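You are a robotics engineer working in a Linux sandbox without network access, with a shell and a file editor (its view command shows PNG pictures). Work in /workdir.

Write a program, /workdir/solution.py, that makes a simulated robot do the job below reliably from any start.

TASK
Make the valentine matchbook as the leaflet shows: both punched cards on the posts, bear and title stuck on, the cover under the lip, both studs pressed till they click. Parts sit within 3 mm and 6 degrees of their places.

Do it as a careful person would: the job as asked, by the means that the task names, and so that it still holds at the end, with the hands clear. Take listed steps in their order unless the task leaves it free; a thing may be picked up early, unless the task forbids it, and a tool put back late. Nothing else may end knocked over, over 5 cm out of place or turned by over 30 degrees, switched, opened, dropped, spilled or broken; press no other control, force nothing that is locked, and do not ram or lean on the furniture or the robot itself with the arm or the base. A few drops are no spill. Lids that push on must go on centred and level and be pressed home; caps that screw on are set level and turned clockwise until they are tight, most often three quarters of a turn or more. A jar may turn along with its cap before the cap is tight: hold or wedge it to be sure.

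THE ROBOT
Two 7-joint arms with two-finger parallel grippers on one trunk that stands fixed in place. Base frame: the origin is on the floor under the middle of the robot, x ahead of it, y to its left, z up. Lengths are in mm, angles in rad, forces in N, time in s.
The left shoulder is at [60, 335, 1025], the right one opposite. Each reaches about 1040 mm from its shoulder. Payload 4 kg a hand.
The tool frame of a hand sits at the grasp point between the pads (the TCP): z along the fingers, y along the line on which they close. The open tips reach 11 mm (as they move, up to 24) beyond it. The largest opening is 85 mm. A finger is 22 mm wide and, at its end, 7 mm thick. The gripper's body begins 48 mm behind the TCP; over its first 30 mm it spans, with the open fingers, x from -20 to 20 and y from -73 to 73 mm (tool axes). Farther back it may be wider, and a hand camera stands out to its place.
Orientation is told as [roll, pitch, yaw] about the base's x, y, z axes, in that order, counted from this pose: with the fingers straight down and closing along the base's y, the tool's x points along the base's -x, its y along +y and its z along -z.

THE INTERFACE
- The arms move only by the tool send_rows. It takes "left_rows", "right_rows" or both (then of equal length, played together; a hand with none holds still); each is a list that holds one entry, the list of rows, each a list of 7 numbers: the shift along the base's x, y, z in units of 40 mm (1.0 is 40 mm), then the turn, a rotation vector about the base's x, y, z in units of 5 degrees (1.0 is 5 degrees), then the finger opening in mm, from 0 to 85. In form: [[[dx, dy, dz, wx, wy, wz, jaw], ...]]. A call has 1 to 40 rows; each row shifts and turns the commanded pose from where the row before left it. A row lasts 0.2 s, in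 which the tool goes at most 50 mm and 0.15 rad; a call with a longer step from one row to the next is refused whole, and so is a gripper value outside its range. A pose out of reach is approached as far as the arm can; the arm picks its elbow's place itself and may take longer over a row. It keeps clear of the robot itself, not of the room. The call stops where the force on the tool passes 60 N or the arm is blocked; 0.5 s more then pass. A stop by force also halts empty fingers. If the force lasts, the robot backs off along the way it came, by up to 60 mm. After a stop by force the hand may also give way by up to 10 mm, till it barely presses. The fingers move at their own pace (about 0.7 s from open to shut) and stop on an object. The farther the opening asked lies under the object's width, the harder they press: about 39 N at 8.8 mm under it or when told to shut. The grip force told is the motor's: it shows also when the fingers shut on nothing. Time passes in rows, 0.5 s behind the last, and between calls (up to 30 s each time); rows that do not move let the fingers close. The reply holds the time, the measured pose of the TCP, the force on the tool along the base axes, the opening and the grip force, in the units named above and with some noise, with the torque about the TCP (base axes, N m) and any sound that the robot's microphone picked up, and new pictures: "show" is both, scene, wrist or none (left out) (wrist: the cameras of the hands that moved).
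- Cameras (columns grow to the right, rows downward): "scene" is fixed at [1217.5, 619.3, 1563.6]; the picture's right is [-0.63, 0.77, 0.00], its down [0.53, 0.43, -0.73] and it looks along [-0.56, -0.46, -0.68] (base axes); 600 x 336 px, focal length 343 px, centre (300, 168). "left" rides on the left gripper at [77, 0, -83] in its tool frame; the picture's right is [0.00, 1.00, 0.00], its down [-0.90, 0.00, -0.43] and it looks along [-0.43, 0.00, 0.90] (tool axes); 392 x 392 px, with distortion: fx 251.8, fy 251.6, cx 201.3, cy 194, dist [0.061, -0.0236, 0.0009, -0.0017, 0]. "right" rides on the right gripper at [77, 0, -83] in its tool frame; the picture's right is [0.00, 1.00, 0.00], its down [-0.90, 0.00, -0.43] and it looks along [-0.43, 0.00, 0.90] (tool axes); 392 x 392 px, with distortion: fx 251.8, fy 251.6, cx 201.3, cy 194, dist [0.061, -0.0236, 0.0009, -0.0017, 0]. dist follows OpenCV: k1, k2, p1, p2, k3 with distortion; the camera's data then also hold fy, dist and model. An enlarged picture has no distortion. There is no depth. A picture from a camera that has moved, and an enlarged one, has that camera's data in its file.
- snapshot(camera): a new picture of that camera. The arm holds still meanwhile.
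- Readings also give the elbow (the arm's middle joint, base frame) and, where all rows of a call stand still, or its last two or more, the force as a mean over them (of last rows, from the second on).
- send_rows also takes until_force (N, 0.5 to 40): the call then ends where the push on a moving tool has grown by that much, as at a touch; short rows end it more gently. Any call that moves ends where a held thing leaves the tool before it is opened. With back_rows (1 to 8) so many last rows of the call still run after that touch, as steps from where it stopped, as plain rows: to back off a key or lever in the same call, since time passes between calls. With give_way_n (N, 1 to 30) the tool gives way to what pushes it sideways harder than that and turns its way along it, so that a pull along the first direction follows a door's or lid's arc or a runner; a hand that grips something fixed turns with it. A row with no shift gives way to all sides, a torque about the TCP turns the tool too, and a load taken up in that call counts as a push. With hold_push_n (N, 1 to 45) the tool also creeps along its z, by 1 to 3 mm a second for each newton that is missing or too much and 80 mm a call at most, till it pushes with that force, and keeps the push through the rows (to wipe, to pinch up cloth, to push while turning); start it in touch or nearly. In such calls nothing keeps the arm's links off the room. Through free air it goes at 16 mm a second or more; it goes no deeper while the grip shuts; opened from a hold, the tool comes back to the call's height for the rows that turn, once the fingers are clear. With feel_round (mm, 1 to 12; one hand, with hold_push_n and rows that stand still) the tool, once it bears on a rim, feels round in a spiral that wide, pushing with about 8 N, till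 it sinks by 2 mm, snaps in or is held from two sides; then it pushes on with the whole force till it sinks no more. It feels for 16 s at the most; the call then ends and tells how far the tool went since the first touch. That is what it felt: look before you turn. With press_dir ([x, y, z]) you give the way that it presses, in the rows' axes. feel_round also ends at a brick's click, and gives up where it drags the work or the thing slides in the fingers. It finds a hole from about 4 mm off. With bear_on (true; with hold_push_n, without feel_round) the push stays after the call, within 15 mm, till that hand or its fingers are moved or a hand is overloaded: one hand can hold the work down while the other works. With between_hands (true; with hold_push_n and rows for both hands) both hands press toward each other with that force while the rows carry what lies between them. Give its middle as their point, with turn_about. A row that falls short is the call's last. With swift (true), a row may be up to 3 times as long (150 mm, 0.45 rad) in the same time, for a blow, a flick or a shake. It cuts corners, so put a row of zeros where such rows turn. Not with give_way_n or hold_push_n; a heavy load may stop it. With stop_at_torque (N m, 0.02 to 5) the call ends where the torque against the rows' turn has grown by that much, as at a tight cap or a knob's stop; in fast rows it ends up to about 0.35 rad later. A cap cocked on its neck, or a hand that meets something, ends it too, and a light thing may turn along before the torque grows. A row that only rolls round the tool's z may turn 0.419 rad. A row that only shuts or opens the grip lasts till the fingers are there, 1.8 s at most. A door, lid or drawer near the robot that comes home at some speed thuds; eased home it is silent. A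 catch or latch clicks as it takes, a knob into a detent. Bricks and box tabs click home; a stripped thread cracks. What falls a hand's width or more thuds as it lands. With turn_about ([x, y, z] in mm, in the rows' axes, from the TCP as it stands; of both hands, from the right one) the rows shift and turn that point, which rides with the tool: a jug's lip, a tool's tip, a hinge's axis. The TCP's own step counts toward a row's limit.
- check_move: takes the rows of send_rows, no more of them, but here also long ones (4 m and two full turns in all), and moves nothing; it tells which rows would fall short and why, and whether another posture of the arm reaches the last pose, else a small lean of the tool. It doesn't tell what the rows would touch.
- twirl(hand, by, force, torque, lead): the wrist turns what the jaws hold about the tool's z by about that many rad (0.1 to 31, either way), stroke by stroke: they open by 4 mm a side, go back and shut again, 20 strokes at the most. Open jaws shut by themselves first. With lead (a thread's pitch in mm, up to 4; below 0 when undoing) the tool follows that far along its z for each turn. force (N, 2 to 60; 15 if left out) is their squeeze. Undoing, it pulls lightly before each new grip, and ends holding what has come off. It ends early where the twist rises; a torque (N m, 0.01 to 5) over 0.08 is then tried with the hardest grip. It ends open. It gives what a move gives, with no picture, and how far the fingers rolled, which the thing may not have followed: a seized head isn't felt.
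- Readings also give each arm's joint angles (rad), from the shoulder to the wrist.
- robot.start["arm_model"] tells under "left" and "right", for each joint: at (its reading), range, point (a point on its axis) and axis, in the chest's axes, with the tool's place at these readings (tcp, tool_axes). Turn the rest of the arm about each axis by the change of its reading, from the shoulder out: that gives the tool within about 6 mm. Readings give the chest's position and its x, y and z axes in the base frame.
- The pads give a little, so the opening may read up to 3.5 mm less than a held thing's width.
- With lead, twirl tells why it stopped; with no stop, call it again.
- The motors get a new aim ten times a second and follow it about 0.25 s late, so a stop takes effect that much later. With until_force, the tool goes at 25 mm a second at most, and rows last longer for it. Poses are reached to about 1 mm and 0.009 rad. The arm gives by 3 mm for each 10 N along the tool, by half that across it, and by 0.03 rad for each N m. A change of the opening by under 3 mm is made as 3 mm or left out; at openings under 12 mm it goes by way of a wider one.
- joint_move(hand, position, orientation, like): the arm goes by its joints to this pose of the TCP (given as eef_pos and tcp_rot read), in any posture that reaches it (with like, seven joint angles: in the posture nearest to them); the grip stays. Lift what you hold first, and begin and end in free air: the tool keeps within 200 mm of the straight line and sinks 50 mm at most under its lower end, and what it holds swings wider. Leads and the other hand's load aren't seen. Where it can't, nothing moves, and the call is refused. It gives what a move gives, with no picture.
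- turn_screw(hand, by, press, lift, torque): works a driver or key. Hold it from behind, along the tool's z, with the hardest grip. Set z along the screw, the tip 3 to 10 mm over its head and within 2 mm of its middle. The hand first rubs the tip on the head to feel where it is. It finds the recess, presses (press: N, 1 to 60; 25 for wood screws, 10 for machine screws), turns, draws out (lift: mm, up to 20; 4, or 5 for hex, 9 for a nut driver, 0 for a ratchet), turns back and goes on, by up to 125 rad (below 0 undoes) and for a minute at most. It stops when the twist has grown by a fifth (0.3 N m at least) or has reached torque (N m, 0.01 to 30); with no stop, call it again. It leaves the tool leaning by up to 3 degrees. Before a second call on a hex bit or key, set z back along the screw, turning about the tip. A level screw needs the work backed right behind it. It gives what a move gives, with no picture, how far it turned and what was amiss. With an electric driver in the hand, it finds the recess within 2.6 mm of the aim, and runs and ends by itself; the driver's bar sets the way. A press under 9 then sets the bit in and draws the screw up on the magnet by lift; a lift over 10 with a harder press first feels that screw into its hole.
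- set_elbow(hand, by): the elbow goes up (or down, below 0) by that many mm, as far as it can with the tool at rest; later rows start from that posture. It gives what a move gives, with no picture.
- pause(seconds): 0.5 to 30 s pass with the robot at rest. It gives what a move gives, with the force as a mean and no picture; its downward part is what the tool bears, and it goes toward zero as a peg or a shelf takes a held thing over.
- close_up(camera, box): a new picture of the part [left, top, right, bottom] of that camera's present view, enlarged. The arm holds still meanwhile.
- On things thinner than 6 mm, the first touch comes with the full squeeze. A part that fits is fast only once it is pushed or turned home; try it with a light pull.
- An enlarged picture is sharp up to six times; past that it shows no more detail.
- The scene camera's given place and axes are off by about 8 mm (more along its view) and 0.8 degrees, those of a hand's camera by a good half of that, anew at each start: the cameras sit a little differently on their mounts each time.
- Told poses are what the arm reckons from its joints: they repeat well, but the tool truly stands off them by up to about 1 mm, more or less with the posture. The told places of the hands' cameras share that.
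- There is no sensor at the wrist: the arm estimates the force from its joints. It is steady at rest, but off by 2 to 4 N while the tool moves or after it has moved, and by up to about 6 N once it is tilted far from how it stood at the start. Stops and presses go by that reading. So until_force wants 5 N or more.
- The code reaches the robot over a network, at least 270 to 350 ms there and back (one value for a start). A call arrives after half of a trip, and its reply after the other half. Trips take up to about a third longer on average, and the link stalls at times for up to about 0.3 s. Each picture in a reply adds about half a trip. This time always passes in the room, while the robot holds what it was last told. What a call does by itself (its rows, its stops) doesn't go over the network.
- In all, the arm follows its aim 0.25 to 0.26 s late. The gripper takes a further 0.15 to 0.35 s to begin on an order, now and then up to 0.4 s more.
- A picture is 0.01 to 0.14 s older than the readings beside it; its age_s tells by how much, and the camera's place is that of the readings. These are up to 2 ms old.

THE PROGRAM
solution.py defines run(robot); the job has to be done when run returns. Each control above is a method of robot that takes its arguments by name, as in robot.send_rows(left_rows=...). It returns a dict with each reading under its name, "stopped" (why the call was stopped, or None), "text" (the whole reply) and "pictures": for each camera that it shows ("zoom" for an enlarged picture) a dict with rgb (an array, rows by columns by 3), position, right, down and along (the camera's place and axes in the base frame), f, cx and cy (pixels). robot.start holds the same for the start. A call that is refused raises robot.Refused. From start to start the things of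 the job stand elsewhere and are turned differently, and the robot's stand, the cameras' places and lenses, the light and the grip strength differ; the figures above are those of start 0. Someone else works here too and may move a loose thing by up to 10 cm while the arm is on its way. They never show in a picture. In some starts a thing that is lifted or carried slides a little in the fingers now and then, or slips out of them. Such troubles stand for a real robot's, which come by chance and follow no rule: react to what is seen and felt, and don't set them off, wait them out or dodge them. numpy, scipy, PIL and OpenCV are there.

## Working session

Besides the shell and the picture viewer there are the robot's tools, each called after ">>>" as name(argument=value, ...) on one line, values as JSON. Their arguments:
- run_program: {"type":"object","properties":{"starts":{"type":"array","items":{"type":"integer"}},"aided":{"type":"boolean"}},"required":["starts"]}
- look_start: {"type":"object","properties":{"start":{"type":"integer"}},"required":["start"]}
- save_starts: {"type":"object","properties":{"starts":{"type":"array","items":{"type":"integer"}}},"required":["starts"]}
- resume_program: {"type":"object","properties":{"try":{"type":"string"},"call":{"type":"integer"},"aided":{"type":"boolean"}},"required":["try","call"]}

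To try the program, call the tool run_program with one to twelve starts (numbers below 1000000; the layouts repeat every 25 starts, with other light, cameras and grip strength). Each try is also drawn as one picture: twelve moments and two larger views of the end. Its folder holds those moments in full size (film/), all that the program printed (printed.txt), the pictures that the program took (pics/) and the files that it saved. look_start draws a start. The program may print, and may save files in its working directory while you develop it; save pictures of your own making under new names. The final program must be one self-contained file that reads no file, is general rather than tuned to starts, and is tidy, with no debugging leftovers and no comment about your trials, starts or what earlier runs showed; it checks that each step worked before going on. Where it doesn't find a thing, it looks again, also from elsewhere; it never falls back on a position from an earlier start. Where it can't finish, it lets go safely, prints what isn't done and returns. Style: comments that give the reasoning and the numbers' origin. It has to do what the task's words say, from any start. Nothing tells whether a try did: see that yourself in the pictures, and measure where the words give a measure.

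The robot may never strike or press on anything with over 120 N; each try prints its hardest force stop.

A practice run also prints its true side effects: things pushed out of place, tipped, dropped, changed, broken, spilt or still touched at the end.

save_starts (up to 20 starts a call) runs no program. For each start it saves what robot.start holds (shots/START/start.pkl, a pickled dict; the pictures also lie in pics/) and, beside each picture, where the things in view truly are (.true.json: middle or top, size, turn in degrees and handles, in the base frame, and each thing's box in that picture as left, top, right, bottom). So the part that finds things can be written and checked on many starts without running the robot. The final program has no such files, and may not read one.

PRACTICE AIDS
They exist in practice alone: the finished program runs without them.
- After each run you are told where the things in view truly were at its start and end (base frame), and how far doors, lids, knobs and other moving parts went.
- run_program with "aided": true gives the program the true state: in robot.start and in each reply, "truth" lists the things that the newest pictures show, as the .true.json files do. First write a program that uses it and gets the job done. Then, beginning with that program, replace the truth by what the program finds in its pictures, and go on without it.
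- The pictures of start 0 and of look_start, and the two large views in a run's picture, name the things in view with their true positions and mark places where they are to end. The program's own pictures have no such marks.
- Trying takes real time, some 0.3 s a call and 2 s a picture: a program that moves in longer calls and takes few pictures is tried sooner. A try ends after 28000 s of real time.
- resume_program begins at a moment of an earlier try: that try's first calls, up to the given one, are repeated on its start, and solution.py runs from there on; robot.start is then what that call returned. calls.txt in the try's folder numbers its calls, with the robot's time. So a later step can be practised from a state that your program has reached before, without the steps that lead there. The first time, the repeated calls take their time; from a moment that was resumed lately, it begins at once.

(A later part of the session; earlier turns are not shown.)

```bash
cd /workdir; cat src/d_parts.py
```

```text
# ---------------------------------------------------------------- cards and stickers

PITCH = 4.5     # a card is threaded holes first: at this slope they reach the bottom with the finger tips


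class Book(Bench):
    """Keeping track of the book, which lies loose and creeps when it is touched, and of what lies about."""

    def __init__(self, robot):
        super().__init__(robot)
        self.closed = False
        self.parts = [Card("blue card", CARD, bed=(35, 185), place=(0, 2, 1.2)),
                      Card("pink card", CARD, bed=(35, -245), place=(0, 2, 2.4)),
                      Sticker("bear", BEAR, bed=(-60, 168), place=(0, -7.5, 4.8), hold=-8, pin=17,
                              route=[(-60, 118), (0, 118)]),
                      Title("title", TITLE, bed=(-60, -265), place=(0, -35, 9), hold=0, pin=3, route=[(-12, -265)])]

    def set_up(self):
        super().set_up()
        for part in self.parts:
            part.frame = self.board.moved(part.bed)

    def things(self, but=None):
        """Boxes for all that a part may lie on or a finger run into, in the board's frame."""
        body, top = (CLOSED, COVER_TOP) if self.closed else (WRAP, 0)
        half, post_top = (7, STUD_TOP) if self.closed else (3, POST_TOP)
        shapes = [self.book(body.corners + top * UP)]
        shapes += [self.book([(x - half, y - half, post_top), (x + half, y + half, post_top)]) for x, y in POSTS]
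        shapes += [part.frame(part.outline.corners) for part in self.parts if part is not but]
        return ROOM[:2] + FIXTURES + [bounds(self.board.local(points)) for points in shapes]

    def move_book(self, frame):
        self.book = Frame(vec(*frame.origin[:2], self.book.origin[2]), frame.level().axes)

    def fit_book(self, picture, outline=WRAP, height=0.0, reach=6.0):
        frame, agree = fit(picture, picture.red(), raised(self.book, height), outline, reach, vec(5, 5, 0.2, 0.05, 0.05, 3))
        log("book", raised(frame, -height).seen_from(self.board), agree.sum())
        if agree.sum() < 25:
            raise Failure("the wrap is no longer where it was")
        self.move_book(frame)

    def measure_book(self, arm):
        """From where the hand stands. The plinth is as bright as the shut book, so its red lip gives the start."""
        if self.closed:
            picture = arm.zoom(self.book(CLOSED.corners), margin=20)
            self.move_book(fit(picture, picture.redness(), raised(self.book, COVER_TOP), LIP, 4)[0])
            self.fit_book(picture, CLOSED, COVER_TOP, reach=2.5)
        else:
            self.fit_book(arm.zoom(self.book(WRAP.corners), margin=20))

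    def look_at_book(self):
        """Find the book within 10 cm of where it was, in a view that no hand hides."""
        arm = self.right
        self.make_way(arm)
        self.travel(arm, self.viewpoint(arm, self.book(0, 0 if self.closed else -30, 0), -90, 270, 25, -90, aside=25), jaw=85)
        picture = arm.snapshot()
        image, outline, height = (picture.redness(), LIP, COVER_TOP) if self.closed else (picture.red(), WRAP, 0)
        frame, score = search(picture, image, raised(self.book, height), (100, 100), outline, range(-21, 22, 3))
        log("book coarse", frame.seen_from(self.board), score)
        if score > 0.55:                    # else a fallen part spoils its shape, and its edges have to tell
            self.move_book(frame)
        self.measure_book(arm)
        truth(arm.robot, "wrap", cam="right")

    def see_socket(self, picture, x):
        """The mouth of the post at x: a grey spot in a ring of brass, which the red lip may partly cover."""
        def contrast(flat, mouth, *_):
            ring = widened(mouth, 7) - mouth
            return cv2.matchTemplate(flat, ring / ring.sum() - mouth / mouth.sum(), cv2.TM_CCORR)

        image = np.clip(picture.yellowness() + self.closed * picture.redness(), 0, 0.2)
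        socket, score = sweep(picture, image, self.book.moved((x, 43, POST_TOP)), (7, 7), SOCKET, [0], 0.1, contrast)
        log("socket", self.book.local(socket.origin), score)
        if score < (0.09 if self.closed else 0.02):     # a mouth gives 0.12 or more in the lip, 0.03 or more in the open
            raise Failure("a post's mouth is not to be seen")
        return socket

    def find_posts(self, picture):
        """The wrap's edges give its frame; the posts, which matter most, refine it unless they are hidden."""
        self.fit_book(picture)
        with suppress(Failure):
            a, b = (self.book.local(self.see_socket(picture, x).origin) - (x, 43, POST_TOP) for x in (18, -18))
            if np.linalg.norm(a - b) < 1.5:
                self.book = self.book.moved((a + b) / 2)

    def on_book(self, part, end=82):
        """Whether a part's middle lies on the book, short of this y."""
        x, y, z = self.book.local(part.frame.origin)
        return abs(x) < 35 and (-53 if self.closed else -147) < y < end and z > -3

    def hold_book(self, part=None):
        """The left hand bears on the shut cover, between the posts, or beside a part that lies there."""
        x, y, _ = self.book.local(part.frame.origin) if part else (0, 0, 0)
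        spot = (0, 15, COVER_TOP) if self.closed else (0, 46, 2.4) if y < 5 else (x - 24 if x > -4 else x + 24, y + 20, 2.4)
        hold = posed(CORNER, self.book.axes @ PRESSER, self.book(spot))
        self.travel(self.left, raised(hold, 15), jaw=0, height=25)
        self.left.lower(hold, 8, 2)
        if not self.left.press(6, depth=16):
            raise Failure("the left hand does not get a hold on the book")

    def lift_left(self):
        """Take the left hand off the book without dragging it."""
        self.left.ease()
        self.left.shift(12 * UP, speed=3, rest=0)
        self.left.shift(self.book.axes @ vec(-20, 35, 25))


class Fetching(Book):
    """Finding a flat part and taking it, on its bed or wherever it has come to lie."""

    def look_down(self, arm, point, distance):
        """With the camera straight above, a thing's place in the picture does not depend on its height."""
        toward = bearing(arm.shoulder - point)
        self.make_way(arm)
        self.travel(arm, self.viewpoint(arm, point, toward, distance, 25, toward, aside=25), jaw=85)

    def rests(self, part, frame):
        """The ways in which a part can rest here: as low as the ground allows, tipped over an edge or just beside it."""
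        frame = frame.level()
        points, plane = self.board.local(frame(part.area)), np.column_stack([np.ones(len(part.area)), part.area[:, :2]])
        rises = [heights(grown(self.things(part), doubt, 0), points) + part.outline.thickness - points[:, 2] for doubt in (0, -3)]
        solutions = [linprog([1, *weight], -plane, -rise, bounds=(None, None)).x
                     for rise in rises for weight in ((0, 0), (3, 0), (-3, 0), (0, 3), (0, -3))]
        for z, along_x, along_y in dict.fromkeys(tuple(solution.round(3)) for solution in solutions):
            yield frame.moved(z * UP, np.degrees(np.arctan([along_y, -along_x, 0])))

    def look_closely(self, part, guess):
        """Whether the part lies within 16 mm of a guess. If so, its frame is brought up to date."""
        arm = self.right
        self.look_down(arm, guess.origin, 170)
        picture = arm.zoom(guess(part.outline.corners), margin=25)
        frame, likeness = part.hunt(picture, guess, (16, 16), range(-15, 16, 3), 1)
        frame, score = max((part.see(picture, rest) for rest in self.rests(part, frame)), key=lambda seen: seen[1])
        log("found", part.name, frame.seen_from(self.board), rotvec(frame.level().axes.T @ frame.axes), likeness, score); keep("found", picture, frame=frame)
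        truth(arm.robot, part.name.split()[0] + " p", "padded " + part.name, cam=arm.side)
        if likeness > 0.5 and score > 0.6:
            part.frame, part.face, part.lost = frame, part.face or (picture, frame), False
        return not part.lost

    def find_part(self, part):
        """Look where it last lay; else over the board and the table round it, then closely at the likeliest spots."""
        if self.look_closely(part, part.frame):
            return
        spots = []
        for y in (200, 60, -90, -240):
            around = self.board.moved((-10, y, -2))
            self.look_down(self.right, around.origin, 280)
            picture = self.right.snapshot(); keep("tile", picture)
            spots.append(part.hunt(picture, around, (130, 100), part.yaws, 2))
        log("spotted", part.name, *[v for f, s in spots for v in (self.board.local(f.origin)[:2].round(), s)])
        if part.face is None:               # its shape alone does not tell it from another part
            spots = [spot for spot in spots
                     if not any(near(spot[0].origin, other.frame.origin) for other in self.parts if other is not part)]
        for frame, _ in sorted(spots, key=lambda spot: -spot[1])[:3]:
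            with self.guarded():
                if self.look_closely(part, frame):
                    return
        raise Failure(f"the {part.name} is nowhere to be seen")

    def choose_grip(self, part, frame, grips, end, spin=0):
        """The first grip (arm, point, axes, width, opening, depth) that has room at the part and can bring it to `end`.

        The fingers close across the part's x, or across its y if the grip is spun by a quarter turn.
        """
        boxes, spun, width = grown(self.things(part), 1.5, 0), turn(spin * UP), 2 * part.half[int(spin != 0)]
        arms = [(self.right, -90)] + [(self.left, 90)] * isinstance(part, Card)
        for depth, spare, (y, lean), (arm, toward) in itertools.product((part.depth, part.least_depth), (12, 5), grips, arms):
            point, axes, opening = spun @ vec(0, y, 0), spun @ orient(-90, lean, toward), width + spare
            start, goal = (pinch(f(point), f.axes @ axes, width, depth) for f in (frame, end))
            if (all(self.free(arm, raised(start, up), jaw, boxes, 0.3) for up, jaw in ((0, width), (0, opening), (25, opening)))
                    and all(self.free(arm, raised(goal, up), opening) for up in (0, 25))):
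                return arm, point, axes, width, opening, depth
        return None

    def pick(self, part, arm, point, axes, width, opening, depth):
        """Pinch a part by its edges and lift it. Gives its frame in the tool's."""
        def pose():
            return pinch(part.frame(point), part.frame.axes @ axes, width, depth)

        part.lost = True                    # until it is seen in its place
        part.misses += 1
        self.make_way(arm)
        self.travel(arm, raised(pose(), 25), jaw=opening)
        picture = arm.zoom(part.frame(part.outline.corners), margin=12)
        frame, score = part.see(picture, part.frame)
        log("locate", part.name, frame.seen_from(self.board), score)
        if score < 0.55:
            raise Failure(f"the {part.name} is not where it was")
        part.frame = frame
        arm.lower(pose(), 8, 3, 0)
        if depth < part.depth:              # there is ground under its edges, and the finger tips have to scrape it
            arm.press(3, step=0.7, depth=7)
            log("scraped", arm.tool.origin - pose().origin, arm.aim.origin - pose().origin, arm.reading("ft_force"), arm.lean_and_yaw(axes))
            arm.shift((tip(width) - tip(opening)) * UP, speed=2, rest=0)
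        arm.seize(width, width - 3, width - 6)          # gently, lest a card buckle
        log("gripped", arm.side, point, depth, arm.reading("grip_width"), arm.reading("grasp_force"), arm.tool.origin - pose().origin, arm.reading("ft_force"))
        held = part.frame.seen_from(arm.tool)
        if isinstance(part, Sticker) and self.on_book(part, end=55):    # its glue may have taken there
            self.hold_book(part)
            arm.shift(10 * UP, speed=1)
            log("peeled", arm.reading("ft_force"), arm.tool.origin - pose().origin)
            self.lift_left()
        else:
            arm.shift(10 * UP, speed=5)
        part.misses = 0
        return held

    def plan_slide(self, part, end):
        """A shift after which a card lies flat and can be pinched: off a slope, or part way over an edge."""
        boxes, start = self.things(part), part.frame
        level = self.board.local(start.origin)[2] - part.outline.thickness
        if start.axes[2, 2] < 0.99:         # it leans by over 8 degrees
            foot = Frame(start.origin + 28 * heading(bearing(start.axes[:, 2])), start.axes)
            return next(self.rests(part, foot)).origin - start.origin
        middle = np.array([10 * heading(a) for a in range(0, 360, 45)])
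        for angle, distance in itertools.product(sorted(range(-180, 180, 15), key=abs), range(8, 150, 4)):
            way = heading(self.book.yaw - 90 + angle)
            short, *path = [Frame(start.origin + step * way, start.axes) for step in np.r_[distance - 6, np.linspace(0, distance, 6)[1:]]]
            if (heights(boxes, self.board.local(path[-1](middle))).min() > level - 2
                    and all(heights(boxes, self.board.local(frame(part.area[::3]))).max() < level + 1 for frame in path)
                    and self.choose_grip(part, short, part.grips()[:9], end)):
                return distance * way
        raise Failure(f"no hand can take the {part.name} as it lies")

    def slide(self, part, shift):
        """Drag a card by the finger tips, set behind its middle so that they stay over firm ground."""
        arm, jaw, way = self.right, 28, shift / np.linalg.norm(shift)
        spot = vec(*-(way @ part.frame.axes)[:2] * (part.half - 20), 0)
        pose = posed(vec(-11, 0, tip(jaw)), self.board.axes @ orient(-90, 45, -90), part.frame(spot))
        on_book = self.on_book(part, end=5)
        part.lost = True
        self.make_way(arm)
        self.travel(arm, raised(pose, 25), jaw=jaw)
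        if on_book:
            self.hold_book()
        arm.lower(pose, 10, 5)
        arm.press(3, step=1, depth=12)
        arm.shift(1.25 * shift + 5 * way, speed=5)      # it creeps under the fingers by a fifth of the way, and they give
        log("slid", self.board.local(part.frame.origin + shift), arm.reading("ft_force"))
        arm.shift(20 * UP, speed=4)
        if on_book:
            self.lift_left()
            self.look_at_book()

    @staticmethod
    def carry(arm, held, stops):
        arm.go(*[carrying(held, stop) for stop in stops])

    def return_to_bed(self, part, grip):
        arm, held = grip[0], self.pick(part, *grip)
        part.frame = self.board.moved(part.bed)
        self.travel(arm, carrying(held, raised(part.frame, 12)), height=15)
        arm.lower(carrying(held, part.frame), 5, 0)
        arm.release(arm.reading("grip_width") + 12)
        arm.shift(25 * UP, speed=4)

    def take(self, part, end):
        """Get hold of a part so that it can be brought to `end`. Gives the arm and the part's frame in the tool's.

        If it lies badly, any grip will do to put it back on its bed. A card can be slid, too; a sticker clings.
        """
        upright, bed = [(y, lean) for lean in (0, 20, -20) for y in part.spots], self.board.moved(part.bed)
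        for _ in range(4):
            if part.lost:
                self.find_part(part)
            direct = self.choose_grip(part, part.frame, part.grips(), end)
            grips = list(filter(None, [direct, *(self.choose_grip(part, part.frame, upright, bed, spin) for spin in part.spins)]))
            if grips:
                grip = grips[part.misses % len(grips)]      # after a miss, another kind of grip
                if grip is direct:
                    return grip[0], self.pick(part, *grip)
                self.return_to_bed(part, grip)
            elif isinstance(part, Card):
                self.slide(part, self.plan_slide(part, end))
        raise Failure(f"the {part.name} cannot be brought to where a hand can take it")


class Placing(Fetching):
    """Putting the flat parts on the book."""

    def misplacement(self, part):
        """How far a part lies off its place, as a share of what is allowed."""
        error = part.frame.seen_from(self.book.moved(part.place))
        log("misplaced", part.name, error)
        return max(np.linalg.norm(error.origin) / 3, np.linalg.norm(rotvec(error.axes)) / 6)

    def thread_card(self, part):
        def place(height, back=0.0):
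            """The card with its holes' upper rims at this height over the posts' feet."""
            return self.book.moved((0, 43 - back, height), (-PITCH, 0, 0)).moved((0, -41, 0))

        def look():
            return arm.zoom(self.book([(x, y, 4) for x in (-35, 35) for y in (15, 82)]), margin=5)

        def card():
            return held.carried_by(arm.tool)

        arm, held = self.take(part, place(POST_TOP))
        for _ in range(6):
            # High up the card hides the wrap, and its edges show against the dark mat.
            self.travel(arm, carrying(held, place(45)), height=25)
            held = part.follow(arm.zoom(card()(CARD.corners)), card(), vec(1, 5, 2, 4, 2, 1), 5)[0].seen_from(arm.tool)
            # Just short of the posts, one picture holds both them and the holes.
            arm.lower(carrying(held, place(POST_TOP + 3, back=14)), 6, 0)
            picture = look()
            self.find_posts(picture)
            held = part.follow(picture, card(), vec(2, 3, 0.05, 0.05, 0.5, 1))[0].seen_from(arm.tool)
            arm.lower(carrying(held, place(POST_TOP + 2)), 5, 3, 1.5, 0)
            log("above", self.book.local(card()(0, 41, 0)))
            arm.shift(-4.5 * UP, speed=1)
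            holes = self.book.local(part.follow(look(), card(), vec(2, 0.1, 0.05, 5, 0.5, 1))[0](0, 41, 0))
            log("holes", holes)
            if holes[2] < POST_TOP - 0.7:
                break
            arm.shift(10 * UP, speed=3)
        else:
            raise Failure(f"the {part.name} does not go onto the posts")
        arm.release(part.width + 7)
        arm.shift(25 * UP, speed=8)
        self.check_card(arm, part)

    def check_card(self, arm, part):
        picture = arm.zoom(self.book([(x, y, 0) for x in (-35, 35) for y in (-46, 82)]), margin=5)
        self.fit_book(picture)
        part.frame, score = part.follow(picture, self.book.moved(part.place), vec(2, 3, 0.3, 1, 0.3, 2))
        if score < 0.3 or self.misplacement(part) > 1:
            raise Failure(f"the {part.name} lies off its place")
        part.frame, part.lost = self.book.moved(part.place), False

    def stick(self, part):
        """The right hand brings a sticker. Its glue clings to fingers, so the left pins it down before they open."""
        def place():
            return self.book.moved(part.place)

        def see(guess):
            frame, score = part.see(arm.zoom(place()(part.outline.corners), margin=20), guess)
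            if score < 0.6:
                raise Failure(f"the {part.name} is not over its place")
            return frame

        def pin(x, y, z):
            return posed(CORNER, self.book.axes @ PRESSER, place()(x, part.pin + y, z))

        arm, gap = self.right, 1.6          # the finger tips reach 1.2 mm under the sticker
        self.look_at_book()
        if part.lost:
            self.find_part(part)
        if self.misplacement(part) < 0.8:   # it has fallen just right
            self.rest(arm)
            self.travel(self.left, pin(0, 0, 15), jaw=0, height=25)
            self.left.lower(pin(0, 0, 0), 8, 2)
        else:
            held = self.take(part, place())[1]
            from_bed = np.linalg.norm(self.board.local(part.frame.origin) - part.bed) < 15
            stops = [self.board.moved((x, y, 0)) for x, y in part.route] * int(from_bed) + [place()]
            level = place().origin[2] + 10
            self.carry(arm, held, [raised(frame, level - frame.origin[2]) for frame in [part.frame] + stops])
            self.measure_book(arm)
            self.travel(self.left, pin(-20, 40, 30), jaw=0)
            held = see(held.carried_by(arm.tool)).seen_from(arm.tool)
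            arm.lower(carrying(held, place()), 8, 4, gap)
            log("lowered", place().local(held.carried_by(arm.tool).origin), arm.reading("ft_force"))
            self.left.lower(pin(0, 0, gap), 12, 2)
        self.left.press(4, step=1)
        log("pinned", place().local(self.left.tool(CORNER)), self.left.reading("ft_force"), arm.reading("ft_force"))
        spot, holding = self.left.tool.origin, arm.source is not None
        if holding:                         # the open fingers keep the book down, should the sticker cling to the left one
            arm.release(part.width + 7)
            arm.shift(-1.5 * UP, speed=1)
        self.left.steer(spot)
        self.left.press(3, step=1)
        for _ in range(4):                  # the cover goes along with the finger, and each millimetre skews its spine by 8 degrees
            if np.linalg.norm((self.left.tool.origin - spot)[:2]) > 0.4:
                self.left.steer(spot)
        log("pressed", place().local(self.left.tool(CORNER)), self.left.reading("ft_force"))
        self.lift_left()
        log("stripper", arm.reading("ft_force"), place().local(arm.tool(-11, 0, tip(arm.jaw))))
        if holding:
            arm.shift(self.book.axes @ vec(0, -10, 25), speed=5)
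        self.look_at_book()
        part.frame, part.lost = see(place()), False
        if self.misplacement(part) > 1:     # pulling it off again would spoil the book
            print(f"not done: the {part.name} has stuck a little off its place")
```

```bash
cd /workdir; cat src/e_folds.py src/g_main.py
```

```text
LIP_END = Outline(box(-35, 35, 50, 82), 1.0)
LIP_HOLE = Outline([2.2 * heading(a)[:2] for a in range(0, 360, 20)], 0.0)


class Flap:
    """A narrow strip and a panel that hinge on one end of the back, and the hand that folds them.

    Pushing on the panel bends the inner crease alone, and card springs back. So each crease is first
    overbent by itself: the inner one by pushing, the outer one by pinching the panel and swinging it.
    """

    def __init__(self, book, arm, side, strip, x, edge):
        self.book, self.arm, self.side, self.strip, self.x, self.edge = book, arm, side, strip, x, edge

    def step(self, inner, outer, along, roll, pitch, opening, off=0.5, outside=0.0):
        """Pose and opening that put the outer finger's tip `along` the panel, `off` its outer face.

        inner and outer are the creases' angles; the wrist leans outward by roll, toward the robot by pitch.
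        """
        a, c = np.radians(inner), np.radians(inner + outer)
        out = 52 + self.strip * np.cos(a) + along * np.cos(c) + off * np.sin(c)
        up = -0.5 + self.strip * np.sin(a) + along * np.sin(c) - off * np.cos(c)
        axes = self.book.axes @ turn(vec(-self.side * roll, 0, 0)) @ orient(180, pitch, 180)
        anchor = vec(self.edge, -self.side * (opening / 2 + outside), tip(opening))
        return posed(anchor, axes, self.book(self.x, self.side * out, up)), opening

    def play(self, steps, speed):
        try:
            self.arm.play([self.step(*step) for step in steps], speed)
        except Slip:                        # the flap stays between the fingers, so folding can go on
            self.arm.play([self.step(*steps[-1])], speed)
        if VERBOSE: hinges(self.arm.robot, str(steps[-1][:2]))


class Folds(Placing):
    def fold_cover(self):
        left, right = self.left, self.right
        cover = Flap(self.book, right, -1, 7, 0, 0)
        self.hold_book()
        start = cover.step(0, 0, 93, 45, 0, 30, 3.7)[0]
        self.travel(right, raised(start, 30), jaw=30)
        self.fit_book(right.zoom(self.book(WRAP.corners)))
        cover.book = self.book
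        right.lower(cover.step(0, 0, 93, 45, 0, 30, 3.7)[0], 6, 0)
        cover.play([(0, 0, 85, 45, 0, 30, 4)], 3)
        cover.play([(3, 3, 84.5, 45, 0, 30, 4), (8, 7, 83, 45, 0, 30, 3), (17, 13, 78, 45, 0, 30, 2)]
                   + [(inner, 10, 75, 45, 0, 30) for inner in (35, 50, 65, 80, 95, 108, 118)], 8)
        cover.play([(105, 7, 75, 40, 5, 30), (95, 7, 75, 30, 10, 30), (85, 5, 75, 15, 20, 30), (77, 3, 75, 10, 30, 30)], 8)
        cover.play([(77, 3, 75, 10, 30, opening) for opening in (20, 10, 0, 0, 0)], 3)
        cover.play([(inner, 80 - inner, 75, 10, 30, 0) for inner in (60, 40, 20, 0, -22)], 2)
        cover.play([(-22, angle + 22, 75, 90 - angle, 30, 0) for angle in (88, 94)], 8)
        cover.play([(inner, 94 - inner, 75, -4, 30, 0) for inner in (0, 20, 35, 50)], 2)
        cover.play([(50, 44, 75, -4, 30, opening) for opening in (10, 20, 30)], 3)
        cover.play([(56, 56, 72, 5, 20, 30), (62, 62, 68, 25, 10, 30), (70, 70, 65, 45, 0, 30),
                    (76, 76, 65, 45, 0, 30, 2)], 8)
        cover.play([(76, 76, 65, 45, 0, opening, 2) for opening in (20, 10, 0)], 3)
        left.shift(8 * UP, speed=3, rest=0)
        left.shift(self.book.axes @ vec(-20, 30, 30), speed=10)
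        cover.play([(85, 85, 65, 45, 0, 0, 4), (90, 90, 62, 45, 0, 0, 7)], 5)
        if not right.press(10, depth=24):
            raise Failure("the right hand does not get the cover down")
        log("cover held", self.book.local(right.tool(0, 7, tip(0))), right.reading("ft_force"))
        hinges(right.robot, "cover down")

    def check_cover(self, picture):
        """The folded cover ends short of the posts: the card's pink shows between them, but not behind them."""
        card, cover = (tint(picture.colour(plane_grid(self.book.moved(middle), 10, half, 1)), 0.1)
                       for middle, half in (((2, 45, 2.4), 3), ((12, 26, COVER_TOP), 6)))
        log("cover check", np.linalg.norm(card - cover))
        if np.linalg.norm(card - cover) < 0.035:    # a third of what the two colours differ by
            raise Failure("the cover does not lie over the cards")

    def fold_lip(self):
        left = self.left
        lip = Flap(self.book, left, 1, 8, -22, -11)
        self.travel(left, raised(lip.step(0, 0, 32, 40, 30, 30, 4)[0], 25), jaw=30, height=35)
        picture = left.zoom(self.book(LIP_END.corners), margin=15)
        self.fit_book(picture, LIP_END)
        self.check_cover(picture)
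        lip.book = self.book
        left.lower(lip.step(0, 0, 28, 40, 30, 30, 4)[0], 8, 3, 0)
        lip.play([(0, 0, 18.5, 40, 30, 30, 4.3)], 3)
        lip.play([(3, 3, 18, 40, 30, 30, 3.5), (10, 8, 17, 40, 30, 30, 2.5), (22, 12, 15, 40, 30, 30, 1.5)]
                 + [(inner, 8, 13, 40, 30, 30) for inner in (42, 57, 72, 87, 102, 118)], 3)
        lip.play([(95, 7, 13, 30, 30, 30), (85, 5, 12, 20, 30, 30), (77, 3, 11, 10, 30, 30)], 3)
        lip.play([(77, 3, 11, 10, 30, opening) for opening in (20, 10, 0, 0, 0)], 3)
        lip.play([(inner, 80 - inner, 11, 10, 30, 0) for inner in (60, 40, 20, 0)] + [(0, 85, 11, 5, 30, 0)], 2)
        lip.play([(inner, 85 - inner, 11, 5, 30, 0) for inner in (20, 35, 48)], 2)
        left.grip(30)                       # the arm keeps still: the fingers open late and would carry the lip along
        lip.play([(45, 38, 11, 5, 30, 30), (56, 56, 12, 10, 30, 30), (62, 62, 13, 25, 30, 30), (70, 70, 13, 40, 30, 30)], 3)
        lip.play([(76, 76, 8, 42, 30, 30, 0.5, 7), (81, 81, 9, 45, 30, 30, 0.5, 7)], 1.5)
        lip.play([(81, 81, 9, 45, 30, opening, 0.5, 7) for opening in (25, 20, 15, 10, 0, 0, 0)], 1)
        lip.play([(85, 85, 9, 40, 30, 0, 0.5, 7)], 1)
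        self.seat_lip()

    def lip_error(self):
        """By how much the lip's free hole lies beyond its post.

        The book creeps by up to 2 mm in folding, so small errors are told by where the post's brass begins in the hole.
        """
        around = self.book.moved((18, 43, LIP_TOP))
        picture = self.left.zoom(around.origin, 16)
        darkness = -np.minimum(picture.red(), 1.8 * picture.rgb[..., 2])    # red and white count alike, brass as dark
        hole, score = search(picture, darkness, around, (2, 8), LIP_HOLE, [0], 0.25, 2.5)
        if score < 0.5:
            raise Failure("the lip's hole is not to be seen")
        brass = picture.sample(picture.yellowness(), plane_grid(hole, 0.5, 2.5, 0.1)).mean(0) > 0.065
        beyond, rim = around.local(hole.origin)[1], np.argmax([*brass, True]) / 10 - 2.5
        log("hole", around.local(hole.origin), score, -1.8 - rim, self.book.local(self.left.tool(-11, -7, tip(0))), self.left.reading("ft_force")); keep("hole", picture, around=around)
        hinges(self.left.robot, "lip down")
        return beyond if beyond > 3.5 else -1.8 - rim   # in a seated hole the brass begins 1.8 mm short of the middle

    def seat_lip(self):
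        """Press the lip down and work it along till its holes lie over the posts."""
        left, along = self.left, self.book.axes[:, 1]
        if not left.press(4, depth=14):
            raise Failure("the left hand does not get the lip down")
        error = self.lip_error()
        if error < -1.4:                    # the foot leans in; pressed beyond the posts, the lip levers it up
            left.ease()
            left.shift(6 * UP - 7 * along, speed=2)
            left.press(6, depth=14)
        for _ in range(4):                  # after more steps than these the finger would run off the lip
            if abs(error) > 1.4:            # a stud's point finds the post through a hole that is this far off
                left.shift(-np.sign(error) * 2 * along, speed=0.5, rest=2)
                error = self.lip_error()
        if abs(error) > 3:
            raise Failure("the lip's holes do not come over the posts")


class Matchbook(Studs):
    """The job, step by step."""

    def persist(self, step, *arguments, tries=8):
        """Repeat a step until it has worked."""
        for again in range(tries):
            with self.guarded():
                if again and self.book is not None and not self.left.busy:
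                    self.look_at_book()
                return step(*arguments)
        raise GiveUp(f"gave up after {tries} tries")

    def find_parts(self):
        """Get to know how each part looks while it lies alone on its bed."""
        for part in sorted(self.parts, key=lambda part: part.bed[1]):
            if part.lost:
                self.find_part(part)

    def fold(self):
        """Fold both flaps. The left hand stays on the lip, which would spring back."""
        self.check_card(self.right, self.parts[1])      # sticking the bear on may have lifted it
        self.gather_studs(2)
        self.make_way(self.left)
        self.fold_cover(); checkpoint(self, "cover")
        self.fold_lip()
        self.left.busy = self.closed = True
        self.right.ease()
        self.right.shift(15 * UP, speed=4)

    def leave_lip(self):
        self.left.busy = False
        self.left.ease()
        self.left.shift(20 * UP, speed=4)
        self.left.shift(self.book.axes @ vec(-20, 40, 20))

    def first_stud(self):
        self.fasten(18)
        hinges(self.left.robot, "stud 1")
        self.leave_lip()

    def steps(self):
        blue, pink, bear, title = self.parts
        return [("finding the wrap", self.persist, self.set_up),
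                ("finding the parts", self.persist, self.find_parts),
                ("standing the studs up", self.gather_studs, 2),
                ("threading the blue card", self.persist, self.thread_card, blue),
                ("threading the pink card", self.persist, self.thread_card, pink),
                ("sticking the bear on", self.persist, self.stick, bear),
                ("folding cover and lip", self.fold),
                ("pressing the first stud in", self.persist, self.first_stud),
                ("pressing the second stud in", self.persist, self.fasten, -18),
                ("sticking the title on", self.persist, self.stick, title)]

    def make(self):
        steps = self.steps()
        steps = steps[getattr(self, "resume", 0):]  # DEBUG
        try:
            while steps:
                self.now = steps[0][0]  # DEBUG
                _, step, *arguments = steps[0]
                step(*arguments)
                checkpoint(self, self.now)
                steps.pop(0)
        except Exception as trouble:        # whatever it was, the hands have to end empty and clear
            log("CRASH", where(), repr(trouble))
            print(f"stopped: {trouble}")
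            for name, *_ in steps:
                print(f"not done: {name}")
        for arm in (self.right, self.left):
            with suppress(Failure):
                self.let_go(arm)
        for arm in (self.left, self.right):
            with suppress(Failure):
                arm.go(arm.home) if self.board is None else self.rest(arm)


def run(robot):
    Matchbook(robot).make()
```

```bash
cd /workdir; cat src/f_studs.py
```

```text
# ---------------------------------------------------------------- studs

# A stud's frame lies in the middle of its head, z pointing away from the pin. Rims: radius and height.
HEAD = np.array([radius * heading(a) + z * UP for radius, z in ((7, -5.3), (7, 2.8), (5.2, 5.3)) for a in range(0, 360, 15)])
PIN = 11.0                                  # from the head's middle to the pin's point
# It can rest on its pin, on pin and rim, on its side, on its bevel or on its top.
RESTS = [turn(tilt * heading(a)) for tilt in (0, 43, 90, 137, 180) for a in range(0, 360, 15 if tilt % 180 else 360)]
ROUND = np.array([heading(a)[:2] for a in range(0, 360, 15)]).T
HOLDER = Outline(box(-7, 7, -7, 7), 8.5, holes=[(0, 0, 1.75)], spacing=1)
PINCHED = Outline([np.clip(7 * heading(a)[:2], (-7, -6.2), (7, 6.2)) for a in range(0, 360, 10)], 7.0)
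JAW = 22                                    # the opening in which a stud is taken or left
OVERHEAD = 36                               # at this lean the camera looks straight down on a stud in the fingers


def red_blobs(redness, pixel):
    """Patches of a stud's size, as (row, column) pairs, cut out in several ways.

    Red print that touches a stud is parted from it by a higher level, or trimmed off where it is under 5 mm wide.
    """
    for level, trim in itertools.product((0.15, 0.21, 0.27, 0.33, 0.37), (0, 2.4 / pixel)):
        red = binary_fill_holes(redness > level)        # highlights and lettering are no gaps
        _, cores, stats, _ = cv2.connectedComponentsWithStats(np.uint8(widened(~red, trim) == 0))
        for k in np.flatnonzero(stats[:, 4] * pixel ** 2 > 15):
            blob = np.argwhere(widened(cores == k, 1.5 * trim) * red)
            if (len(blob) * pixel ** 2 > 80 and np.ptp(blob, axis=0).max() * pixel < 24
                    and np.percentile(redness[tuple(blob.T)], 75) > level + 0.04):
                yield blob


def overhang(picture, extent, stud):
    """By how many mm the head at this frame sticks out of a silhouette, in each direction."""
    return ((picture.pixels(stud(HEAD)) @ ROUND).max(0) - extent) * picture.pixel_size(stud.origin)


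def silhouette(picture, point, reach, turns):
    """How far the head near a point extends in 24 directions, in pixels: the red patch that fits one of the turns best."""
    pixel, rated = picture.pixel_size(point), []
    models = np.array([overhang(picture, 0, Frame(point, axes)) for axes in turns])
    for blob in red_blobs(picture.redness(), pixel):
        extent = ((blob[:, ::-1] + 0.5) @ ROUND).max(0) + 0.35 / pixel      # its rounded edge is not quite as red
        shifts = (models - extent * pixel) @ ROUND.T / 12
        errors, distance = np.abs(models - extent * pixel - shifts @ ROUND).mean(1), np.linalg.norm(shifts[0])
        if distance < reach:
            rated.append((errors.min() + 0.02 * distance, extent))
    if not rated:
        raise Failure("no stud is to be seen where one should be")
    best = min(rating for rating, _ in rated)
    return next(extent for rating, extent in rated if rating < best + 0.15)     # in doubt, the one that is least cut


def fit_stud(views, guess, freedom):
    """Fit the head to (picture, silhouette) pairs. Gives its frame and the mean misfit in mm."""
    def moved(c):
        return Frame(guess.origin + c[:3], turn(c[3:]) @ guess.axes)

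    def errors(c):
        return np.concatenate([overhang(*view, moved(c)) for view in views])

    change = np.zeros(6)
    for weigh in (lambda r: r / 3, tamed):
        change = least_squares(lambda c: np.r_[weigh(errors(c) / 0.3), c / freedom], change, method="lm").x
    return moved(change), np.abs(errors(change)).mean()


def unlikeness(views, stud):
    """How badly the stud's turn fits: the outlines' misfit in mm without shift and swell, less a bonus for the pin.

    The outline hardly tells the head's top from its underside. The pin does, unless the head hides it.
    """
    free = np.column_stack([*ROUND, np.ones(24)])
    shape = np.eye(24) - free @ np.linalg.pinv(free)
    pin = stud(np.outer(np.linspace(6.5, 10, 8), -UP))
    brass = [np.median(np.nan_to_num(picture.sample(picture.yellowness(), pin))) for picture, _ in views
             if stud.local(picture.eye.origin)[2] < 0.42 * np.linalg.norm(stud.local(picture.eye.origin))]
    return np.mean([np.abs(shape @ overhang(*view, stud)) for view in views]) - (np.clip(max(brass), 0, 0.1) if brass else 0.05)


def stature(axes):
    """How high the middle of a stud that is turned so lies over the ground."""
    return -(np.vstack([HEAD, -PIN * UP]) @ axes[2]).min()


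def pin_at(held, axes, point):
    """The pose near these axes in which the held stud stands upright with its point there."""
    return posed(held(0, 0, -PIN), turn(np.degrees(np.cross(axes @ held.axes[:, 2], UP))) @ axes, point)


class Studs(Folds):
    """The studs lie about, standing or toppled. They are first stood in the holders, out of the hands' way."""

    def __init__(self, robot):
        super().__init__(robot)
        self.parked = {}                    # holder's place -> frame of the stud in it
        self.strays = []                    # points at which other studs were seen
        self.fastened = []                  # x of the posts that have their stud

    def obstacles(self, but):
        """What stands on the board, as boxes; a stud at `but` is left out."""
        boxes = grown(self.things()[2:], 1, 0.5)
        for point in self.strays + [stud.origin for stud in self.parked.values()]:
            x, y, z = self.board.local(point)
            if not near(point, but):
                boxes.append((x - 8, x + 8, y - 8, y + 8, z + 9, 0))
        return boxes

    def settled(self):
        """Where the studs are that need no more looking for."""
        return [stud.origin for stud in self.parked.values()] + [self.book(x, 43, STUD_TOP - 5) for x in self.fastened]

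    def survey(self, shift):
        """Look over the board and the table round it for red things of a stud's size; `shift` varies the views."""
        found = []
        for y in (shift - 190, shift + 70):
            picture = self.overview(y)
            plane, eye = self.board.moved((-15, y, -2)), picture.eye.origin
            redness = flatten(picture, picture.redness(), plane, 150, 150, 1.0)
            for blob in red_blobs(redness, 1.0):
                low = plane(*blob.mean(0) - 150, 0)
                high = low + (eye - low) * 14 / (eye - low)[2]      # on the book it lies that much higher
                on_book = np.all(np.abs(self.book.local(high)[:2]) < (35, 53))
                found.append((np.percentile(redness[tuple(blob.T)], 75), high if on_book else low))
        points = [point for strength, point in sorted(found, key=lambda entry: -entry[0]) if strength > 0.24]
        self.parked = {spot: stud for spot, stud in self.parked.items() if any(near(stud.origin, p) for p in points)}
        self.strays = []
        for point in points:
            if not any(near(point, other) for other in self.settled() + self.strays):
                self.strays.append(point)
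        log("strays", *[self.board.local(p) for p in self.strays])

    def overview(self, y):
        """A picture of the board round this y: from the front, or from the right while the left hand is on the lip."""
        view = (-90, 320, 25, -90) if self.left.busy else (-20, 360, 10, 180)
        self.make_way(self.right)
        self.travel(self.right, self.viewpoint(self.right, self.board(0, y, 0), *view, aside=25), jaw=85)
        return self.right.snapshot()

    def inspect(self, point, swings):
        """How a stud lies, from two views: from above with the hand swung by 0, from a side with it swung by 90."""
        arm, views = self.right, []
        self.make_way(arm)
        toward = -90 if self.left.busy else bearing(arm.shoulder - point)
        for swing in swings:
            self.travel(arm, self.viewpoint(arm, point, toward + swing, 160, 30, toward, aside=25), jaw=85)
            picture = arm.zoom(point, 30)
            views.append((picture, silhouette(picture, point, 20, RESTS)))
        middle = fit_stud(views, Frame(point), vec(20, 20, 20, 0.01, 0.01, 0.01))[0].origin
        stud = min((Frame(middle, axes) for axes in RESTS), key=lambda stud: unlikeness(views, stud))
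        stud, error = fit_stud(views, stud, vec(20, 20, 20, 0.01, 0.01, 10))
        if error > 0.6 or any(near(middle, other) for other in self.settled()):
            raise Failure("the red thing is not a loose stud")
        # Two views give the height to 2 mm only; the surface that it rests on gives it better.
        place = self.board.local(stud.origin) - stature(stud.axes) * UP
        levels = list(heights(self.things(), place + 5 * np.c_[ROUND.T, np.zeros(24)]))
        levels += [HOLDER_FLOOR for spot in HOLDERS if np.linalg.norm(place[:2] - spot) < 3]
        off = min(np.subtract(levels, place[2]), key=lambda off: abs(off - 1))      # its top shines, so it is seen too low
        stud = fit_stud(views[:1], raised(stud, off if abs(off - 1) < 3 else max(1, min(levels) - place[2])), vec(5, 5, 0.01, 0.01, 0.01, 5))[0]
        log("stud", self.board.local(stud.origin), stud.axes[:, 2], "error", error, "ground", place[2])
        return stud

    def stud_grips(self, stud, parking):
        """Poses in which to pinch a stud, each with the hand's lean when it puts the stud down.

        The hand turns a stud by a quarter turn at most, as it goes from leaning 60 degrees one way to 35 the other.
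        """
        def grip(yaw, lean, dip=0, depth=None, aside=0):
            depth = depth or min(4.5 if tilt < 20 else 5.5, stature(stud.axes) - 1.5)   # to the head's rim, but off the ground
            return pinch(stud.origin + aside * heading(yaw), orient(yaw, lean, yaw), 14, depth), lean - dip

        tilt, head = np.degrees(np.arccos(np.clip(stud.axes[2, 2], -1, 1))), bearing(stud.axes[:, 2])
        if tilt < 20:
            yield from (grip(yaw, lean) for lean in (OVERHEAD, 15, 50) for yaw in self.yaws())
        elif tilt < 160:
            dip, leans = (tilt, (60, 40, 20, -35, -20)) if parking else (tilt - 90, (0, 20, -20, 40, -35, 60))
            yield from (grip(head + 90 - 90 * way, lean, way * dip) for lean in leans for way in (1, -1)
                        if -36 < lean - way * dip < 61)
        elif not parking:
            yield from (grip(yaw, 60, 90) for yaw in self.yaws())
        if not parking:                     # in a tight spot any grip will do to get it out, best a square one
            yaws = sorted(head + np.arange(0, 360, 10), key=lambda yaw: abs((yaw - head + 45) % 90 - 45))
            yield from (grip(yaw, lean, 0, depth, aside) for depth in (None, 2, 0.5) for yaw in yaws
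                        for lean, aside in ((0, 0), (27, 0), (-27, 0), (40, 0), (0, 8), (0, -8)))

    def yaws(self):
        return [self.board.yaw - 90 + a for a in sorted(range(-180, 180, 15), key=abs)]

    def stud_moves(self, stud, holder):
        """Free moves (arm, grip, pose and stud's frame at the end): into a holder, else onto the open mat."""
        def fits(pose):
            return all(self.free(arm, raised(pose, up), opening, boxes, 0.5) for up, opening in ((0, 14), (0, JAW), (22, JAW)))

        boxes = self.obstacles(stud.origin)
        for (grip, lean), arm in itertools.product(self.stud_grips(stud, holder is not None), self.hands()):
            held = stud.seen_from(grip)
            height = MAT + stature(orient(0, lean) @ held.axes)
            ends = [holder(0, 0, 8)] if holder else [self.board(-68, y, height) for y in (-70, -10, 50)]
            for end, end_yaw in itertools.product(ends, self.yaws()) if fits(grip) else ():
                pose = posed(held.origin, orient(end_yaw, lean, end_yaw), end)
                lowest = self.board.local(pose(hand_balls(JAW)[:, :3]))[:, 2].min()
                pose = raised(pose, max(0, MAT + 1.5 - lowest))
                if fits(pose) and self.apart(arm.between(grip, pose, 20), 14):
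                    yield arm, grip, pose, Frame(end, pose.axes @ held.axes)

    def plan_stud(self, stud, holder):
        """A move into the holder, else one after which there is such a move, else any into the open."""
        to_the_mat = list(itertools.islice(self.stud_moves(stud, None), 60))
        for move in itertools.chain(self.stud_moves(stud, holder),
                                    (move for move in to_the_mat if any(self.stud_moves(move[3], holder))), to_the_mat):
            log("plan", move[0].side, move[0].lean_and_yaw(move[1].axes), move[0].lean_and_yaw(move[2].axes), self.board.local(move[3].origin))
            return move
        raise Failure("no hand can take the stud as it lies")

    @staticmethod
    def see_stud(picture, guess, spread, reach=8.0):
        """Correct a stud's place sideways, and a lying one's bearing. A poor outline leaves the guess as it is."""
        freedom = vec(spread, spread, 0.01, 0.01, 0.01, 5 if abs(guess.axes[2, 2]) < 0.9 else 0.01)
        stud, error = fit_stud([(picture, silhouette(picture, guess.origin, reach, [guess.axes]))], guess, freedom)
        log("see stud", stud.origin - guess.origin, rotvec(stud.axes @ guess.axes.T), error)
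        return stud if error < 0.7 else guess

    def pick_stud(self, arm, stud, grip):
        """Gives the stud's frame in the tool's."""
        self.travel(arm, raised(grip, 22), jaw=JAW, height=30)
        seen = self.see_stud(arm.zoom(stud.origin, 22), stud, 5)
        arm.lower(grip.seen_from(stud).carried_by(seen), 8, 3, 0)
        held = seen.seen_from(arm.tool)
        held.origin[1] = 0                  # the fingers bring it to the middle
        arm.seize(14.5, 0)                  # 14 mm across, 16 from top to point
        arm.shift(7 * UP, speed=4)
        return held

    def ferry(self, arm, held, goal):
        """Carry a stud slowly and as low as the things on the board allow, so that it stays near if it falls."""
        def lift(pose):
            return next((up for up in range(0, 60, 2) if clearance(raised(pose, up).seen_from(self.board), balls, boxes) > 4), 60)

        start, goal = (Frame(pose(held.origin), pose.axes) for pose in (arm.tool, goal))
        balls, boxes = np.vstack([hand_balls(14), [*held.origin, PIN]]), ROOM + self.obstacles(start.origin)
        poses = [posed(held.origin, step.axes, step.origin) for step in arm.between(start, goal, 10)]
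        lifts = maximum_filter1d([lift(pose) for pose in poses], 5)         # the arm lags by a row or two
        arm.go(*map(raised, poses, lifts), speed=12)

    def peer(self, arm, held, axes, hole):
        """Hold the stud short of a hole so that one picture shows both. Gives it and the stud's frame in the tool's."""
        pose = pin_at(held, axes, hole - 24 * heading(bearing(axes[:, 0])) + 5 * UP)
        self.ferry(arm, held, pose)
        arm.lower(pose, 3, 0)
        stud = held.carried_by(arm.tool)
        picture = arm.zoom([hole, stud.origin], 13)
        if axes[2, 0] > 0:                  # only from above does its rim show between the fingers
            rim = Frame(stud(0, 0, 2), turn(arm.tool.yaw * UP))
            # In the fingers' shadow it is darker than all around it, as well as redder.
            red, green = picture.red(), picture.rgb[..., 1]
            seen, agree = fit(picture, np.minimum(red - 1.6 * green, 0) - 0.7 * green, rim, PINCHED, 3,
                              vec(2, 0.4, 0.01, 0.01, 0.01, 0.01))
            log("held stud", seen.seen_from(rim).origin, agree.mean()); keep("peer", picture, rim=rim)
            held = Frame(stud.origin + seen.origin - rim.origin, stud.axes).seen_from(arm.tool)
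        truth(arm.robot, "press stud", cam=arm.side)
        return picture, held

    def park(self, arm, held, axes, holder):
        def depth():
            return -holder.local(held.carried_by(arm.tool)(0, 0, -PIN))[2]

        picture, held = self.peer(arm, held, axes, holder.origin)
        holder, agree = fit(picture, picture.red(), holder, HOLDER, 3.5, vec(4, 4, 1.5, 0.01, 0.01, 3))
        log("holder", holder.seen_from(self.board), agree.mean())
        if agree.mean() < 0.5:
            raise Failure("the holder is not where it should be")
        arm.lower(pin_at(held, axes, holder.origin), 4, 2.5, 1.5)
        arm.press(4, step=2.5, depth=10)
        log("in holder", depth(), arm.reading("ft_force"))
        if depth() < 2:
            arm.feel_round()
            log("felt round", depth(), arm.reading("ft_force"))
        arm.ease()
        arm.release(JAW)
        arm.shift(22 * UP, speed=6)
        truth(arm.robot, "press stud", cam=arm.side)

    def stand_up(self, point, swings):
        """Bring the stud near this point into a free holder."""
        def room(spot):
            place = self.board(*spot, 0)
            return min([60] + [np.linalg.norm(other - place) for other in self.strays if not near(other, point)]) + near(place, point)

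        spot = max((spot for spot in HOLDERS if spot not in self.parked), key=room)
        holder = self.board.moved((*spot, HOLDER_TOP))
        for _ in range(6):
            stud = self.inspect(point, swings)
            self.strays = [other for other in self.strays if not near(other, stud.origin)]
            if stud.axes[2, 2] > 0.9 and np.linalg.norm(holder.local(stud.origin)[:2]) < 4:
                self.parked[spot] = stud
                return
            arm, grip, pose, end = self.plan_stud(stud, holder)
            self.make_way(arm)
            held = self.pick_stud(arm, stud, grip)
            if near(end.origin, holder.origin):
                self.park(arm, held, pose.axes, holder)
            else:
                self.ferry(arm, held, pose)
                arm.lower(pose, 5, 0)
                arm.release(JAW)
                arm.send([], rest=5)        # let it come to rest between the fingers
                arm.shift(22 * UP, speed=6)
            point = end.origin
        raise Failure("the stud does not stay as it is put")

    def in_the_way(self, point):
        """Whether a stray stud lies where the fingers go to take a parked one or to press it in."""
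        return (np.all(np.abs(self.book.local(point)[:2]) < (45, 60))
                or any(np.linalg.norm((point - stud.origin)[:2]) < 35 for stud in self.parked.values()))

    def gather_studs(self, count):
        """See to it that so many studs stand in the holders. One is enough if it sets the left hand free."""
        failures = 0
        while failures < 8:
            before = len(self.parked)
            with self.guarded():
                self.survey((0, 0, -50, 50)[failures % 4])
                enough = self.parked and self.left.busy and (failures >= 4 or not any(map(self.in_the_way, self.strays)))
                if enough or len(self.parked) >= count:
                    return
                if self.strays:             # glare may spoil the view from above, so every other try does without
                    self.stand_up(self.strays[failures // 2 % len(self.strays)], (-90 * (failures % 2), 90))
            failures += len(self.parked) <= before
        raise GiveUp("a stud cannot be found or stood up")

    def fasten(self, x):
        """Press a stud from a holder into the post at x."""
        def point():
            return socket.local(held.carried_by(arm.tool)(0, 0, -PIN))

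        if len(self.parked) + len(self.fastened) < 2:       # one has fallen, and may lie in the way
            self.gather_studs(2 - len(self.fastened))
        arm, axes = self.right, self.book.axes @ orient(-90, OVERHEAD, -90)
        stud = self.parked.pop(min(self.parked))
        held = self.pick_stud(arm, stud, pinch(stud.origin, axes, 14, 4.5))
        for again in range(3):
            picture, held = self.peer(arm, held, axes, self.book(x, 43, LIP_TOP))
            socket = self.see_socket(picture, x)
            lip = np.nanmedian(picture.sample(picture.redness(), plane_grid(self.book.moved((x, 37, LIP_TOP)), 4, 2, 1)))
            log("lip check", lip)
            if lip < 0.1:
                raise Failure("the red lip does not lie over the post and the cover")
            snaps = self.shared["snaps"]
            arm.lower(pin_at(held, axes, socket.origin), 5, 3.5, 2.5)
            log("over socket", point())
            arm.press(5, depth=16)
            log("entered", point(), arm.reading("ft_force"))
            if again and point()[2] > -0.5:
                arm.feel_round()
                log("felt round", point(), arm.reading("ft_force"))
            if point()[2] < -0.5:
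                arm.press(22)
                log("pressed", point(), arm.reading("ft_force"))
            arm.ease()
            if self.shared["snaps"] > snaps:
                self.fastened.append(x)
                arm.release(JAW)
                arm.shift(22 * UP, speed=6)
                return
            arm.shift(10 * UP, speed=3)
        raise Failure("the stud does not click into its post")
```

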